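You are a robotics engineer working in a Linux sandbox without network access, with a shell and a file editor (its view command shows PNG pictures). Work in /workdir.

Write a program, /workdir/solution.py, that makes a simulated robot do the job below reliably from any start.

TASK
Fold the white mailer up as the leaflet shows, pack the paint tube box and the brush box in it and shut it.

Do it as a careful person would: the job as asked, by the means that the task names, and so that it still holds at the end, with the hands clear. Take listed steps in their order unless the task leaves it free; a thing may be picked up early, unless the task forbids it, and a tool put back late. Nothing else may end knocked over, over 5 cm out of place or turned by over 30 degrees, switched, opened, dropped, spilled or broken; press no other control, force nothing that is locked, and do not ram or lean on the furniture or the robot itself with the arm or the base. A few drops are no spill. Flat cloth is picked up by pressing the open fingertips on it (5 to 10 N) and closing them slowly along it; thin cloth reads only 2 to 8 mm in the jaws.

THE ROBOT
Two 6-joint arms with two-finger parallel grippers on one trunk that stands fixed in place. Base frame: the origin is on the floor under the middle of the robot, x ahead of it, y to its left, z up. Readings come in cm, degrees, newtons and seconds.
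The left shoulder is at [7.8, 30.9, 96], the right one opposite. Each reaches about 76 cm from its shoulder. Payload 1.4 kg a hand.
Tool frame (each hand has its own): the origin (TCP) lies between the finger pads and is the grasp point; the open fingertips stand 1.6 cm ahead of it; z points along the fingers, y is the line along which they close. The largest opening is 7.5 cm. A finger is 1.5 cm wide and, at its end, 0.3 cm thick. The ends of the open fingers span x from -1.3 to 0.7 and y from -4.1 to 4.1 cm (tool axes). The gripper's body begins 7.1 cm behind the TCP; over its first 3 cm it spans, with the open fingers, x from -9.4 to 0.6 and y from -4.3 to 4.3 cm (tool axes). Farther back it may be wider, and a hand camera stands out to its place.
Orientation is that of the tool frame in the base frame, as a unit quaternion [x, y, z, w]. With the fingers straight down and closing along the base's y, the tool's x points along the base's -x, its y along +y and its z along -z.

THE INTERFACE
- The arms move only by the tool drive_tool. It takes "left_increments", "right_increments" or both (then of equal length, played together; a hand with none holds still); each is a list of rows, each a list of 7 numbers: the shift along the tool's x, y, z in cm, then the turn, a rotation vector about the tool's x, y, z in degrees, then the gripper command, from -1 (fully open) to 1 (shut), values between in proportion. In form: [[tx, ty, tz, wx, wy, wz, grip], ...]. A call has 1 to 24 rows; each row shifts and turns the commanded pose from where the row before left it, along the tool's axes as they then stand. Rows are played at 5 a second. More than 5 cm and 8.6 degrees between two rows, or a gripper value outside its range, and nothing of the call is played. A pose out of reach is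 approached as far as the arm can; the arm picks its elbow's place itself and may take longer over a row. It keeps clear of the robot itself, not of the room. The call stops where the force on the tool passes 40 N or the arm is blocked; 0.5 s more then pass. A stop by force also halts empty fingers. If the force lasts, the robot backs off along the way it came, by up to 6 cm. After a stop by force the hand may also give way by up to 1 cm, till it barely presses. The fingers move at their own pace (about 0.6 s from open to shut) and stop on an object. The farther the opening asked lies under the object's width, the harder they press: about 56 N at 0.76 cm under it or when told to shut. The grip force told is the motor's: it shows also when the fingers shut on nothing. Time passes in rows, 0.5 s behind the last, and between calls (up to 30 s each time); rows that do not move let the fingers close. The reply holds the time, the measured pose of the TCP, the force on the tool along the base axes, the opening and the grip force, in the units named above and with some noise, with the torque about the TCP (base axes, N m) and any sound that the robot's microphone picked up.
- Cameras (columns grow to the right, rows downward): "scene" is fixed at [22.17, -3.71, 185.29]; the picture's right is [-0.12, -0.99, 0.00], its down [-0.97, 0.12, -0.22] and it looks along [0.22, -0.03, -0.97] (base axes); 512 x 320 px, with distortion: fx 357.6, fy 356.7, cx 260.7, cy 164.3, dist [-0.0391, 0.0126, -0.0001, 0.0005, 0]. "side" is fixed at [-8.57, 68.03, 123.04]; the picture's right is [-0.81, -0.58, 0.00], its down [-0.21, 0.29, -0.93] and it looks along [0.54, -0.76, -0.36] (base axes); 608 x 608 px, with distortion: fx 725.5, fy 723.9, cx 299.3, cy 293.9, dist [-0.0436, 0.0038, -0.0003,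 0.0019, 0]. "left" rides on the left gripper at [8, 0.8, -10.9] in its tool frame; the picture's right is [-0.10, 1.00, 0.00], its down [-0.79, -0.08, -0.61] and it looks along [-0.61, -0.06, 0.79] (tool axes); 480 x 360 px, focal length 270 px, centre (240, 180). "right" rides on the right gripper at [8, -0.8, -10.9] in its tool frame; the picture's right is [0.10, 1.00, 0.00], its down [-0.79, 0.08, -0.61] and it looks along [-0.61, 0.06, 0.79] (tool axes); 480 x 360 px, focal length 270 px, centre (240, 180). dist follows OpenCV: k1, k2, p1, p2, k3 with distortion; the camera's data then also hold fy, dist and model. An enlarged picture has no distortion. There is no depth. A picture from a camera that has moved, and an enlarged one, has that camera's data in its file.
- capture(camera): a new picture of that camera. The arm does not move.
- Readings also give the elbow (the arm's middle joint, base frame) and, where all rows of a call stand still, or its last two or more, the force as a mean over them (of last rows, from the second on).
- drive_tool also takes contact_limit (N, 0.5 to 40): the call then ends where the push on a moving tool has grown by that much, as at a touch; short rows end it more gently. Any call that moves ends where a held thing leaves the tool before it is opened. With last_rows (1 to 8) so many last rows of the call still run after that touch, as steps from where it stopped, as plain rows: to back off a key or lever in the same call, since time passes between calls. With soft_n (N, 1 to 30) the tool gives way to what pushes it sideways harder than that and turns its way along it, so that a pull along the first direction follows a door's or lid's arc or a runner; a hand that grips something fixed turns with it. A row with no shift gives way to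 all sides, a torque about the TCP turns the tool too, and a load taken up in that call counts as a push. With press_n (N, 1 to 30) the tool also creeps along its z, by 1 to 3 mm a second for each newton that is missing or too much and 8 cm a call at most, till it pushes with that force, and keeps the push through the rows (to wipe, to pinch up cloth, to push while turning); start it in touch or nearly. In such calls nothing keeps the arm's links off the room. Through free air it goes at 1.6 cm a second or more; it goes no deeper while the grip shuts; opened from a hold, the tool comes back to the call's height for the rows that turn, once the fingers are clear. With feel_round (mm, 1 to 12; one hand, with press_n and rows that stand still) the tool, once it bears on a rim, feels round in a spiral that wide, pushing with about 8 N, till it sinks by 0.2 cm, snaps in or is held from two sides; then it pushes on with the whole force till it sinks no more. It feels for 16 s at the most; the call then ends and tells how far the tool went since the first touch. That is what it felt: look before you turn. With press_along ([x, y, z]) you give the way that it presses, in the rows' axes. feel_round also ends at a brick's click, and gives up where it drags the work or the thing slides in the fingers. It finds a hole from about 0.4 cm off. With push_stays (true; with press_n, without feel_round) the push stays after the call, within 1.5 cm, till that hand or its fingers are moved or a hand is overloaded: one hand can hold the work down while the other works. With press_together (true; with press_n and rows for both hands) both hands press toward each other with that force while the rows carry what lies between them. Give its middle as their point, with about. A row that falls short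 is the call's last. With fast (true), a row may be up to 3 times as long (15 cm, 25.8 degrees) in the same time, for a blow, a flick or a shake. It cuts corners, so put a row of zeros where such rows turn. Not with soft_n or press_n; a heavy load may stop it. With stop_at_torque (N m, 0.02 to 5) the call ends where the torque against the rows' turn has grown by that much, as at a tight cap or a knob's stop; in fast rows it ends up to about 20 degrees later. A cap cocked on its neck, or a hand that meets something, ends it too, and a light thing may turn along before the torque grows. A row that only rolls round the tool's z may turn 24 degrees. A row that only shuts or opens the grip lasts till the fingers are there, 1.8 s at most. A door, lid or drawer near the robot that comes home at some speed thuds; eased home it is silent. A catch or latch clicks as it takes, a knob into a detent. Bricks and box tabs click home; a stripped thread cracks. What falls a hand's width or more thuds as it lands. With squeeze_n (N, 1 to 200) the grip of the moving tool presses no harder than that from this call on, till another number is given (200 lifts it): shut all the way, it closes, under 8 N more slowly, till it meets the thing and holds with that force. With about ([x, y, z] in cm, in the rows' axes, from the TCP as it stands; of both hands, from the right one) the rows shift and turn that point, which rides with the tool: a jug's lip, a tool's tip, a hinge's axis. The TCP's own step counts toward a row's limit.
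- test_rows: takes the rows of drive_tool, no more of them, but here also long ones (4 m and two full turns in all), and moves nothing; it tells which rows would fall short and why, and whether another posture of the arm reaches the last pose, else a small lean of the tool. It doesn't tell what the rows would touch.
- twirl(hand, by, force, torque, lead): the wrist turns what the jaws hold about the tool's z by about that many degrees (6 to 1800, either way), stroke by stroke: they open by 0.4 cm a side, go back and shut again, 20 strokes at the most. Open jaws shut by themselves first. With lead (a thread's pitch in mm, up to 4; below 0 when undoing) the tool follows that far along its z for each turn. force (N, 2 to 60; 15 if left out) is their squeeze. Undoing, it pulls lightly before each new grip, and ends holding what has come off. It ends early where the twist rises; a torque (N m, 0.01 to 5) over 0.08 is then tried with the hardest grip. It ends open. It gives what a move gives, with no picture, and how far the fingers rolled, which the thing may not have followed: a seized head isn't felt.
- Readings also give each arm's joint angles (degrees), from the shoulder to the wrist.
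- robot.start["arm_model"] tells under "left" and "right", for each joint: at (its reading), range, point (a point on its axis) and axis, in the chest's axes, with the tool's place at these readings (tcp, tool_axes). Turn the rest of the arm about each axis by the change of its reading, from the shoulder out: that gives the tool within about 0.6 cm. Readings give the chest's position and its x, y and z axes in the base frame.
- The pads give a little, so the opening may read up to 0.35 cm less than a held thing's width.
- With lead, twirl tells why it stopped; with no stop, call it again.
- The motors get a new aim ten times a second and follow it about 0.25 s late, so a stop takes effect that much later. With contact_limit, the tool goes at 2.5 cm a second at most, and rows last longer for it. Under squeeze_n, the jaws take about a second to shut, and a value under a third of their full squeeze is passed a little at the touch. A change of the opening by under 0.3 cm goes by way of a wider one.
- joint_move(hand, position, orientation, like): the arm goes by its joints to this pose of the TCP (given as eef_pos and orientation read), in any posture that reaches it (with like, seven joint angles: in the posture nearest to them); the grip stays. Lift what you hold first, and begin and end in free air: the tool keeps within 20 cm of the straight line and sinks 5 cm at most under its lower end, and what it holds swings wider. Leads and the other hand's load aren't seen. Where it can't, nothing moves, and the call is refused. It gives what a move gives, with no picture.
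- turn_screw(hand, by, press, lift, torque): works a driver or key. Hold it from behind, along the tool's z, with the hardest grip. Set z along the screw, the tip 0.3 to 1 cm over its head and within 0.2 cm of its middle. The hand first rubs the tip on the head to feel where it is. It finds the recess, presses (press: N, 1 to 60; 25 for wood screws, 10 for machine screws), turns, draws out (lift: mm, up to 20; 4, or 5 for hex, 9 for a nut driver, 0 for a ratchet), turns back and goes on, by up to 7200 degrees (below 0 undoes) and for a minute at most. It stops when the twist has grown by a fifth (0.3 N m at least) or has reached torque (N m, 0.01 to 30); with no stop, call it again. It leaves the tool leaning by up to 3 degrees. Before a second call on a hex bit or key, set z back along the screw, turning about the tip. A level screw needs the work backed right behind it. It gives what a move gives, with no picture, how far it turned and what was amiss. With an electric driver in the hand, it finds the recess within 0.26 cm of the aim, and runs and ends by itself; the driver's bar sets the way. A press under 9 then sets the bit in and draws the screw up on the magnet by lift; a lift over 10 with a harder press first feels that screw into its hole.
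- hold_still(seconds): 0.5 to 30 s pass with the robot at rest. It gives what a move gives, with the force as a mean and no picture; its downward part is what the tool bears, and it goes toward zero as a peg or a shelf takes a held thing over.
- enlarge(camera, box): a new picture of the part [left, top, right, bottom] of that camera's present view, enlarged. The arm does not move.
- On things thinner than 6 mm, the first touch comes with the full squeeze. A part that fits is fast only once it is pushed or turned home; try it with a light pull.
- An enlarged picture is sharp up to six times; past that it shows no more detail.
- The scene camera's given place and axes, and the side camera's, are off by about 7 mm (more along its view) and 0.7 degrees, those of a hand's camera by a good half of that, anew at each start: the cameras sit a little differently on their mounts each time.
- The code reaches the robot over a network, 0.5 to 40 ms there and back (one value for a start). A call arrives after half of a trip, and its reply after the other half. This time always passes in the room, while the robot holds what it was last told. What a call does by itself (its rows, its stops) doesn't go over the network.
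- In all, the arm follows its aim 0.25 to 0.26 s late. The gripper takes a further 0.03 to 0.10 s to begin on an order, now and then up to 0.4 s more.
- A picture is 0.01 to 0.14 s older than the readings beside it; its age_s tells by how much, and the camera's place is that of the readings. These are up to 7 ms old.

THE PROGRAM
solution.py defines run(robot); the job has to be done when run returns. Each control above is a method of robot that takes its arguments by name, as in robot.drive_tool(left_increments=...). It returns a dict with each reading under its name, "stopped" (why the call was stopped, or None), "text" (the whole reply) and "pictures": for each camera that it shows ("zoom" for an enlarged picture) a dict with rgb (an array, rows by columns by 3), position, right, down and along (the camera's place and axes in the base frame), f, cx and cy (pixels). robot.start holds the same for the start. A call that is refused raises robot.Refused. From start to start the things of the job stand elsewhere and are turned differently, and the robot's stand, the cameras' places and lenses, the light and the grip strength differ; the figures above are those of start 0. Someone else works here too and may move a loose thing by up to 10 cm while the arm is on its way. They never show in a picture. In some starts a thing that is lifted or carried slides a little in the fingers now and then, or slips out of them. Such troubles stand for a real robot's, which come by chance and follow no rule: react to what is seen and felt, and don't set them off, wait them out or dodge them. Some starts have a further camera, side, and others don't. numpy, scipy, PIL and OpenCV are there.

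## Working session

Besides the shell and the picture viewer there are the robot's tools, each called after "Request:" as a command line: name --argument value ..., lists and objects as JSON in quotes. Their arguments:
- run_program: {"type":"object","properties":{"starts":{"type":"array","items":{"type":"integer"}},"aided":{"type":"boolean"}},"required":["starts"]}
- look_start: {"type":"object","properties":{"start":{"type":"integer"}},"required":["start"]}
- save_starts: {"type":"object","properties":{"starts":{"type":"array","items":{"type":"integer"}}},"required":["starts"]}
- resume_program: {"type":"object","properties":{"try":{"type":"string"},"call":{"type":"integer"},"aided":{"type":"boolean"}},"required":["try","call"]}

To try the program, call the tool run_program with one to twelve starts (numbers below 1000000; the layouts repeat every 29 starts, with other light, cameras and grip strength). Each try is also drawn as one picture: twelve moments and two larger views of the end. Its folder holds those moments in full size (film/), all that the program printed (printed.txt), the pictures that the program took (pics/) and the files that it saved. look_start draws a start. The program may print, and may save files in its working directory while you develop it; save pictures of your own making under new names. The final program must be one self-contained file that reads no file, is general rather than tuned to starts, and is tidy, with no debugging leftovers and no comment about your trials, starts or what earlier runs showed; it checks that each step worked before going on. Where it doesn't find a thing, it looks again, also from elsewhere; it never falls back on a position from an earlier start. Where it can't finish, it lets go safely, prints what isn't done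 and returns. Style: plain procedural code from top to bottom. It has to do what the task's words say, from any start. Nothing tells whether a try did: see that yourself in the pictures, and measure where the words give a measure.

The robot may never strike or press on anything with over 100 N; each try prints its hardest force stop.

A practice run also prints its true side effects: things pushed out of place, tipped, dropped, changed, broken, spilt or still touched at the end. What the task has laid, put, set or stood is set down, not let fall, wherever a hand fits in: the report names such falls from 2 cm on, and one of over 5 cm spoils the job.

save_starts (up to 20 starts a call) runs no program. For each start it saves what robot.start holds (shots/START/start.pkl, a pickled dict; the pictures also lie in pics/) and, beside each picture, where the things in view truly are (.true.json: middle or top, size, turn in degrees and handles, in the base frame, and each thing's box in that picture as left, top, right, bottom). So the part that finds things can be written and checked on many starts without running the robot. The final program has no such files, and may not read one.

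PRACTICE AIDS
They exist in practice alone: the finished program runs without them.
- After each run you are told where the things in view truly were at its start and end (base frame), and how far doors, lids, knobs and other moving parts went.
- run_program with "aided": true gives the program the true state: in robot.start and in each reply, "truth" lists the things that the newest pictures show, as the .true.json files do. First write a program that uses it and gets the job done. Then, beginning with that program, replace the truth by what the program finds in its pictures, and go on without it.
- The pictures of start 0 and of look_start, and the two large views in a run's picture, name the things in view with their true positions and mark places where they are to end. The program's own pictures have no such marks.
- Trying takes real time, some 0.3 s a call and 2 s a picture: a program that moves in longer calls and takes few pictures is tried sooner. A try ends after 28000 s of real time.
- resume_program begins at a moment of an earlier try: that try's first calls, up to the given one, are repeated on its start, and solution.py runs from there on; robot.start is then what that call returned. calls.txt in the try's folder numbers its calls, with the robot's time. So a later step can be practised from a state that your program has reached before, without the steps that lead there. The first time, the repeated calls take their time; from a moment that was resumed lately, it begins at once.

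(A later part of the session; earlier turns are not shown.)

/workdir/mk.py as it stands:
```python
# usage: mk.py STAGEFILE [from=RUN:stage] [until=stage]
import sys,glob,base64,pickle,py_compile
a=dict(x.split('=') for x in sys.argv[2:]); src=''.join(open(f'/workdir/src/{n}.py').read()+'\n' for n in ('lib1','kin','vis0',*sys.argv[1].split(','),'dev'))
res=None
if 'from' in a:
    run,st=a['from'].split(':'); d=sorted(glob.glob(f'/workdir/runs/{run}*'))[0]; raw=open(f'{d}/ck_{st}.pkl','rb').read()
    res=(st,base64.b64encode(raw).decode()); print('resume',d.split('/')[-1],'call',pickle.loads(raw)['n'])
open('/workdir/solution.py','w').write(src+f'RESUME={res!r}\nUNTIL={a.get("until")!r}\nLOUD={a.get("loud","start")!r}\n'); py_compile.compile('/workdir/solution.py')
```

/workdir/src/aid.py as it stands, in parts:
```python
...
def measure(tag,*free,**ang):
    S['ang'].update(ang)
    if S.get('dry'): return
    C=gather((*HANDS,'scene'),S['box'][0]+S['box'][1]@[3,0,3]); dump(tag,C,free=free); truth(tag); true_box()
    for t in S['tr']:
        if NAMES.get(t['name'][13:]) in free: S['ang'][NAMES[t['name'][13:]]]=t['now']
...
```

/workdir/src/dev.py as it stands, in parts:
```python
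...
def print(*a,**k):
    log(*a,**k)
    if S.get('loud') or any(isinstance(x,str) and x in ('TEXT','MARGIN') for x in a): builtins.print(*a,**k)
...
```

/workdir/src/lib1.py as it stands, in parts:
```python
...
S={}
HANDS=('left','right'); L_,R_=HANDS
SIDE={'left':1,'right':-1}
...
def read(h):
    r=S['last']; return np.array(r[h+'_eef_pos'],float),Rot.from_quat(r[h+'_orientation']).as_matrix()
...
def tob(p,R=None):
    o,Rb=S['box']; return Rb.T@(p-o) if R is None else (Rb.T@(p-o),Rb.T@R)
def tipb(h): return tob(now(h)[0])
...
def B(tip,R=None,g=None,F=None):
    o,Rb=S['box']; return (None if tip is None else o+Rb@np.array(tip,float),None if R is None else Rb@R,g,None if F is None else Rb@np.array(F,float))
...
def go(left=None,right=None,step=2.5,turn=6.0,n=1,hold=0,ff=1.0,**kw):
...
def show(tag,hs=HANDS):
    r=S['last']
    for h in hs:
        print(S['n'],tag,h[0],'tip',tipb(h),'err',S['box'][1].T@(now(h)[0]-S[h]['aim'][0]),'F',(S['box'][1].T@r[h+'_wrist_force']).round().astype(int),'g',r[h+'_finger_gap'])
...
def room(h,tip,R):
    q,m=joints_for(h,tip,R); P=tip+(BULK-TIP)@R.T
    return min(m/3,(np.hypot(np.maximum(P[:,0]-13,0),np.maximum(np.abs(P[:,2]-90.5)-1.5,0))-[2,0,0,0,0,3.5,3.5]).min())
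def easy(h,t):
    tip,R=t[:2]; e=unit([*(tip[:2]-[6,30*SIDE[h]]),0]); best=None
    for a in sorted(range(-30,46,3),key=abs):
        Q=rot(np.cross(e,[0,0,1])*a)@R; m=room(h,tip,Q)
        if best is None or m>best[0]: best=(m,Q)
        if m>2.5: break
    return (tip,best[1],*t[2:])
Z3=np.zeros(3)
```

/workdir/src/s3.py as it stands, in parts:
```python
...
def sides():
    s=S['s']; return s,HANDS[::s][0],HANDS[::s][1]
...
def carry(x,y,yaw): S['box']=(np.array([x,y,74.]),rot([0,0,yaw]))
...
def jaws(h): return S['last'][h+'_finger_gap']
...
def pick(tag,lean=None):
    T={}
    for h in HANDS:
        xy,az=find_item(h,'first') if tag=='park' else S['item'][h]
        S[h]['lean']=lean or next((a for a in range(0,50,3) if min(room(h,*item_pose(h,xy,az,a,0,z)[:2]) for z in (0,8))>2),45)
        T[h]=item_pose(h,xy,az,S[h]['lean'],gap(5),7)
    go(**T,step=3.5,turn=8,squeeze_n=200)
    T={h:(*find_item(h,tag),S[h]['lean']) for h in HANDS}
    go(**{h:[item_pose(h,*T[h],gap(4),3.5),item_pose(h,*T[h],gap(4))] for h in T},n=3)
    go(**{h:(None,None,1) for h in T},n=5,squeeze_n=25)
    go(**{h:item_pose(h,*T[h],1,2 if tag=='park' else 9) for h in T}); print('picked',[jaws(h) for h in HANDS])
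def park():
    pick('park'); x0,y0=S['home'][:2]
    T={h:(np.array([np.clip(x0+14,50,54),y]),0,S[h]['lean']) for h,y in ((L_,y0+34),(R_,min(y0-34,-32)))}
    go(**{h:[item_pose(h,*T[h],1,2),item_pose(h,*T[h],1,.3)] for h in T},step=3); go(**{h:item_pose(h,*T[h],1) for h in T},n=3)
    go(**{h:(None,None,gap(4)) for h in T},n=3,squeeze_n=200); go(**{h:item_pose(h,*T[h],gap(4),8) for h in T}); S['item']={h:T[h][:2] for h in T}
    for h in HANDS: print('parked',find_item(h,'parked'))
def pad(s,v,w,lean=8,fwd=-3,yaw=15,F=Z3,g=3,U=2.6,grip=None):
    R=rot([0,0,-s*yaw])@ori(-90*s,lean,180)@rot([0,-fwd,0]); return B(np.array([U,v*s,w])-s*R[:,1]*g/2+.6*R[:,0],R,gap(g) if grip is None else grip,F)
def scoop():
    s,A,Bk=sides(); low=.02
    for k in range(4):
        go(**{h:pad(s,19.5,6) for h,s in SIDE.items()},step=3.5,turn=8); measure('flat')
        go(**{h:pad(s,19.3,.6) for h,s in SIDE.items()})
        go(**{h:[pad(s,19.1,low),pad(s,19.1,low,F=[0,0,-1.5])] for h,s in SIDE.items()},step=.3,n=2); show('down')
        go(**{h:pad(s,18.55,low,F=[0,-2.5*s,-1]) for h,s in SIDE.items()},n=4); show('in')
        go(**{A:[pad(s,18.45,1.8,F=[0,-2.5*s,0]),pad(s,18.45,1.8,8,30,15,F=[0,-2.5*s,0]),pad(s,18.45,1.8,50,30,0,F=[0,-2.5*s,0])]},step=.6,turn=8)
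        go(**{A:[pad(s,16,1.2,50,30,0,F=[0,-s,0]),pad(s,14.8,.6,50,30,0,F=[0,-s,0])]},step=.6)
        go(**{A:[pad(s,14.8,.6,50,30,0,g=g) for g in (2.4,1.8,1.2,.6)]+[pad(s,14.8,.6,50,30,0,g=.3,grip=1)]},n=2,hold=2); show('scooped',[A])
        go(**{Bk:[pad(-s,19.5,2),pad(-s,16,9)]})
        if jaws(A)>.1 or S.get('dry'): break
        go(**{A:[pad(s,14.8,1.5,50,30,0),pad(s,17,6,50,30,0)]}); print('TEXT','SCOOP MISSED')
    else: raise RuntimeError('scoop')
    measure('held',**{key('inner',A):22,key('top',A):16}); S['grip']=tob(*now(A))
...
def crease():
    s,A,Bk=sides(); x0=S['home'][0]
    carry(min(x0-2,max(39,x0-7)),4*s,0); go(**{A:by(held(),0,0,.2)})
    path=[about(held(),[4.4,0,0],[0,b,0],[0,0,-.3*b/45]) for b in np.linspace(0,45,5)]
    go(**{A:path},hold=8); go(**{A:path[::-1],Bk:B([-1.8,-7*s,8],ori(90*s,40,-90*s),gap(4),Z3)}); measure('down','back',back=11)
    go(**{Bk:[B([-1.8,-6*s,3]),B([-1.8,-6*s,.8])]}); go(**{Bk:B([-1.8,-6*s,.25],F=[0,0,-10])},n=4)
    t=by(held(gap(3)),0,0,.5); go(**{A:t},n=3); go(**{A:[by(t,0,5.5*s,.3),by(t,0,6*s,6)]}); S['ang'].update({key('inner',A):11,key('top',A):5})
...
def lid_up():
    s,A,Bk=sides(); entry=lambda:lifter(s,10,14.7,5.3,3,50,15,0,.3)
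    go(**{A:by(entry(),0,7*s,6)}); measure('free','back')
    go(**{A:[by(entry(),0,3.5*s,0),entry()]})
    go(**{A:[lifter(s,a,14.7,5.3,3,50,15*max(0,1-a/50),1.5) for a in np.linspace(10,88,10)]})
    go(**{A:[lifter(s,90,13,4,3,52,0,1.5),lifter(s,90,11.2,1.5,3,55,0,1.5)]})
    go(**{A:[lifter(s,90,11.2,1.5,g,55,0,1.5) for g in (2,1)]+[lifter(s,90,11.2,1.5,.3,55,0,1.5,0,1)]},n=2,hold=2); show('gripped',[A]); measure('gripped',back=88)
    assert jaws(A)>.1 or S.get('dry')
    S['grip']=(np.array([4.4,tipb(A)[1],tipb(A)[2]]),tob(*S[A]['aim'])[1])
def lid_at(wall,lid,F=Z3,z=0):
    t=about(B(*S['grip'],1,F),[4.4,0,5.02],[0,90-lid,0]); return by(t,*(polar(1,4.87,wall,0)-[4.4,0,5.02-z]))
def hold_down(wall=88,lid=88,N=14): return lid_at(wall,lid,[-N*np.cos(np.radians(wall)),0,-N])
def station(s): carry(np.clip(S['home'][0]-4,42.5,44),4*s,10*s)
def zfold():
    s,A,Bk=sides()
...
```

```bash
cd /workdir; python3 - <<'E'
s=open('src/s3.py').read()
s=s.replace("""def scoop():
    s,A,Bk=sides(); low=.02
    for k in range(4):
        go(**{h:pad(s,19.5,6) for h,s in SIDE.items()},step=3.5,turn=8); measure('flat')
        go(**{h:pad(s,19.3,.6) for h,s in SIDE.items()})
        go(**{h:[pad(s,19.1,low),pad(s,19.1,low,F=[0,0,-1.5])] for h,s in SIDE.items()},step=.3,n=2); show('down')
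        go(**{h:pad(s,18.55,low,F=[0,-2.5*s,-1]) for h,s in SIDE.items()},n=4); show('in')
""","""def scoop():
    ease=lambda h,*T:min(2.5,*(room(h,*t[:2]) for t in T)); low=.02
    S['s']=max((1,-1),key=lambda s:ease(HANDS[::s][0],pad(s,19.5,4),pad(s,19,0),pad(s,18.5,1.8,8,30),pad(s,14.8,.6,50,30,0))+.01*s*(S['home'][1]-2)); s,A,Bk=sides()
    fwd={A:-3,Bk:max(range(-15,31,3),key=lambda f:ease(Bk,pad(-s,19.5,4,fwd=f),pad(-s,19,0,fwd=f))-.001*abs(f+3))}
    pads=lambda v,w,inward=0,down=0:{h:pad(t,v,w+.021*max(0,fwd[h]),fwd=fwd[h],F=[0,-inward*t,-down]) for h,t in SIDE.items()}; print('scoop side',s,fwd)
    for k in range(4):
        go(**pads(19.5,4),step=3.5,turn=8); measure('flat')
        go(**pads(19.3,.6)); go(**pads(19.1,low),step=.3,n=2); go(**pads(19.1,low,0,1.5),n=2); show('down')
        go(**pads(18.55,low,2.5,1),n=4); show('in')
""")
s=s.replace("go(**{Bk:[pad(-s,19.5,2),pad(-s,16,9)]})","go(**{Bk:[pads(19.5,2)[Bk],easy(Bk,pads(16,8)[Bk])]})")
s=s.replace("""show('gripped',[A]); measure('gripped',back=88)
    assert jaws(A)>.1 or S.get('dry')
    S['grip']=(np.array([4.4,tipb(A)[1],tipb(A)[2]]),tob(*S[A]['aim'])[1])
""","""show('gripped',[A])
    assert jaws(A)>.1 or S.get('dry')
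    S['grip']=(np.array([4.4,tipb(A)[1],tipb(A)[2]]),tob(*S[A]['aim'])[1])
    if S['box'][0][0]<37:
        go(**{A:lid_at(52,52)}); go(**{Bk:B([-1.8,-6*s,1.6],F=Z3)},n=3); carry(38,4*s,0)
        go(**{A:lid_at(52,52,z=.3),Bk:B([-1.8,-6*s,1.6])},step=1.5); go(**{A:lid_at(52,52),Bk:B([-1.8,-6*s,.25],F=[0,0,-10])},n=5); go(**{A:lid_at(90,90,[-1.5,0,0])})
    measure('gripped',back=88); S['grip']=(np.array([4.4,tipb(A)[1],tipb(A)[2]]),S['grip'][1])
""")
s=s.replace("def station(s): carry(np.clip(S['home'][0]-4,42.5,44),4*s,10*s)","def station(s): carry(max(np.clip(S['home'][0]+10,39.5,42),S['home'][0]-5.5),9*s,10*s)")
open('src/s3.py','w').write(s)
E
python3 mk.py aid,s3 loud=pack; (python3 tools/dry.py 0 16 2 3 6 11 12 15 18 19 > /tmp/a.txt 2>&1 &  python3 tools/dry.py 7 14 4 8 5 9 10 13 17 1 > /tmp/b.txt 2>&1; wait); cat /tmp/a.txt /tmp/b.txt
```

```text
start 0 [41.1 -4.9] rows 1169 calls 166
start 16 [46.7 13.9] rows 1175 calls 166
   crease:2 item 1.9 r
   crease:4 table 0.3 r
   crease:4 item -0.2 r
   crease:6 table 0.2 r
   crease:6 item 1.6 r
start 2 [48.6  7.9] rows 1166 calls 166
   park:3 reach 0.0 l [-13, 83, 14, 83, 90, -12]
   park:4 reach -1.4 l [-12, 75, 14, 89, 90, -13]
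   scoop:6 reach 0.0 l [-10, 77, 14, 87, 88, -15]
   crease:2 item 1.6 r
   crease:4 table 0.3 r
   crease:4 item -0.3 r
   crease:6 table 0.3 r
   crease:6 item 0.9 r
start 3 [46.5  9.5] rows 1171 calls 166
   crease:4 table 0.3 r
   crease:4 item -0.2 r
   crease:6 table 0.3 r
   crease:6 item 1.9 r
start 6 [45.8 -4.6] rows 1163 calls 166
   park:4 reach -1.8 l [1, 76, 14, 90, 90, 0]
   crease:4 item -0.4 l
   crease:6 table 0.4 l
start 11 [40.1 12. ] rows 1183 calls 167
start 12 [36.7 13.3] rows 1211 calls 172
   park:4 reach -0.3 l [-19, 75, 17, 88, 90, -20]
   crease:6 table 0.4 l
   lid_up:10 reach 0.1 l [14, 73, 37, 88, 28, -67]
   lid_up:11 reach -12.7 l [13, 84, 14, 101, 29, -68]
start 15 [49.   3.8] rows 1170 calls 166
   lid_up:4 reach 2.3 l [10, 78, 25, 56, 43, -9]
start 18 [33.4 14. ] rows 1213 calls 172
   crease:6 table 0.3 l
   lid_up:11 reach -12.7 l [13, 84, 14, 101, 29, -68]
start 19 [42.1 -0.9] rows 1170 calls 166
   crease:4 item 0.4 l
start 7 [28.4  5. ] rows 1202 calls 172
   crease:6 table 0.3 l
   lid_up:11 reach -12.7 l [13, 84, 14, 101, 29, -68]
   bear:1 leaf 1.0 r 3.6
start 14 [29.6  8.1] rows 1198 calls 171
   crease:6 table 0.4 l
   lid_up:11 reach -12.7 l [13, 84, 14, 101, 29, -68]
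   lid_up:11 leaf 1.2 l 3.6
   bear:1 leaf 0.2 r 3.6
start 4 [32.   8.4] rows 1195 calls 171
   lid_up:11 reach -12.7 l [13, 84, 14, 101, 29, -68]
start 8 [31.9 -2.1] rows 1202 calls 172
   crease:6 table 0.4 l
   lid_up:11 reach -12.7 l [13, 84, 14, 101, 29, -68]
start 5 [37.4  7.3] rows 1193 calls 171
   lid_up:10 reach -5.2 l [14, 78, 27, 93, 28, -67]
   lid_up:11 reach -12.7 l [13, 84, 14, 101, 29, -68]
start 9 [42.7  1.8] rows 1169 calls 166
   crease:4 item -0.2 r
start 10 [37.7 -2.8] rows 1188 calls 171
   lid_up:10 reach -9.6 r [14, 83, 18, 98, 28, -67]
   lid_up:11 reach -12.7 r [13, 84, 14, 101, 29, -68]
start 13 [43.4 -4.2] rows 1165 calls 166
   park:3 reach 0.1 r [-9, 81, 16, 83, 90, -9]
   park:4 reach -2.6 r [-9, 74, 14, 91, 90, -8]
   scoop:6 reach 1.7 r [-6, 71, 23, 86, 88, -10]
start 17 [38.4 11.6] rows 1197 calls 171
   park:4 reach 1.6 l [-17, 72, 23, 83, 89, -18]
   lid_up:10 reach -11.9 l [13, 85, 14, 100, 28, -67]
   lid_up:11 reach -12.7 l [13, 83, 14, 101, 29, -68]
start 1 [46.3  4.8] rows 1172 calls 166
```

```bash
cd /workdir; python3 - <<'E'
s=open('src/s3.py').read()
s=s.replace("for a in range(0,50,3) if min(room(h,*item_pose","for a in range(18,50,3) if min(room(h,*item_pose")
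s=s.replace("((L_,y0+34),(R_,min(y0-34,-32)))","((L_,max(y0+34,35)),(R_,-36))")
s=s.replace("carry(min(x0-2,max(39,x0-7)),4*s,0)","carry(min(x0-2,max(38,x0-7.5)),2*s,0)")
s=s.replace("if S['box'][0][0]<37:","if S['box'][0][0]<33:").replace("carry(38,4*s,0)","carry(34,2*s,0)").replace("lid_at(52,52","lid_at(56,56")
s=s.replace("pad(s,18.45,1.8,F=[0,-2.5*s,0]),pad(s,18.45,1.8,8,30,15,F=[0,-2.5*s,0]),pad(s,18.45,1.8,50,30,0,F=[0,-2.5*s,0])","pad(s,18.45,1.8,F=[0,-2.5*s,0]),pad(s,18.45,1.8,8,30,15,F=[0,-2.5*s,0]),pad(s,18.45,1.8,50,30,0,F=[0,-2.5*s,0])")
s=s.replace("ease=lambda h,*T:min(2.5,","ease=lambda h,*T:min(4,")
s=s.replace("np.clip(S['home'][0]+10,39.5,42)","np.clip(S['home'][0]+8,38.5,42)")
open('src/s3.py','w').write(s)
E
python3 mk.py aid,s3 loud=pack; (python3 tools/dry.py 0 16 2 3 6 11 12 15 18 19 > /tmp/a.txt 2>&1 &  python3 tools/dry.py 7 14 4 8 5 9 10 13 17 1 > /tmp/b.txt 2>&1; wait); cat /tmp/a.txt /tmp/b.txt | sed 's/rows.*//' | tr '\n' ';' | sed 's/start/\n/g; s/  */ /g'
```

```text
 0 [41.1 -4.9] ;
 16 [46.7 13.9] ; crease:4 table 0.3 r; crease:6 table 0.2 r;
 2 [48.6 7.9] ; crease:4 table 0.3 r; crease:6 table 0.3 r;
 3 [46.5 9.5] ; crease:6 table 0.3 r;
 6 [45.8 -4.6] ; crease:6 table 0.4 l;
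 11 [40.1 12. ] ;
 12 [36.7 13.3] ; zfold:4 body 0.3 l; zfold:5 body 0.9 l;
 15 [49. 3.8] ;
 18 [33.4 14. ] ; crease:6 table 0.4 l; zfold:4 body -0.2 l; zfold:5 body 0.3 l;
 19 [42.1 -0.9] ;
 7 [28.4 5. ] ; crease:6 table 0.4 l; zfold:4 body -0.2 l; zfold:5 body 0.3 l; side2:0 hh 1.4 wrists;
 14 [29.6 8.1] ; zfold:4 body -0.2 l; zfold:5 body 0.3 l; bear:1 leaf 1.1 r 3.6; side2:0 hh 1.4 wrists;
 4 [32. 8.4] ; zfold:4 body -0.2 r; zfold:5 body 0.3 r;
 8 [31.9 -2.1] ; zfold:4 body -0.2 l; zfold:5 body 0.3 l;
 5 [37.4 7.3] ; zfold:4 body 0.8 l; zfold:5 body 1.4 l;
 9 [42.7 1.8] ;
 10 [37.7 -2.8] ; zfold:4 body 1.0 r;
 13 [43.4 -4.2] ;
 17 [38.4 11.6] ;
 1 [46.3 4.8] ;
```

```bash
cd /workdir; sed -i "s/if S\['box'\]\[0\]\[0\]<33:/if S['box'][0][0]<36:/; s/carry(34,2\*s,0)/carry(36.5,2*s,0)/; s/lid_at(56,56/lid_at(62,62/g" src/s3.py; python3 mk.py aid,s3 loud=pack; (python3 tools/dry.py 12 > /tmp/a.txt 2>&1 &  python3 tools/dry.py 14 > /tmp/b.txt 2>&1; wait); cat /tmp/a.txt /tmp/b.txt | sed 's/rows.*//' | tr '\n' ';' | sed 's/start/\n/g; s/  */ /g'
```

```text
 12 [36.7 13.3] ;
 14 [29.6 8.1] ; bear:1 leaf 1.1 r 3.6; side2:0 hh 1.4 wrists;
```

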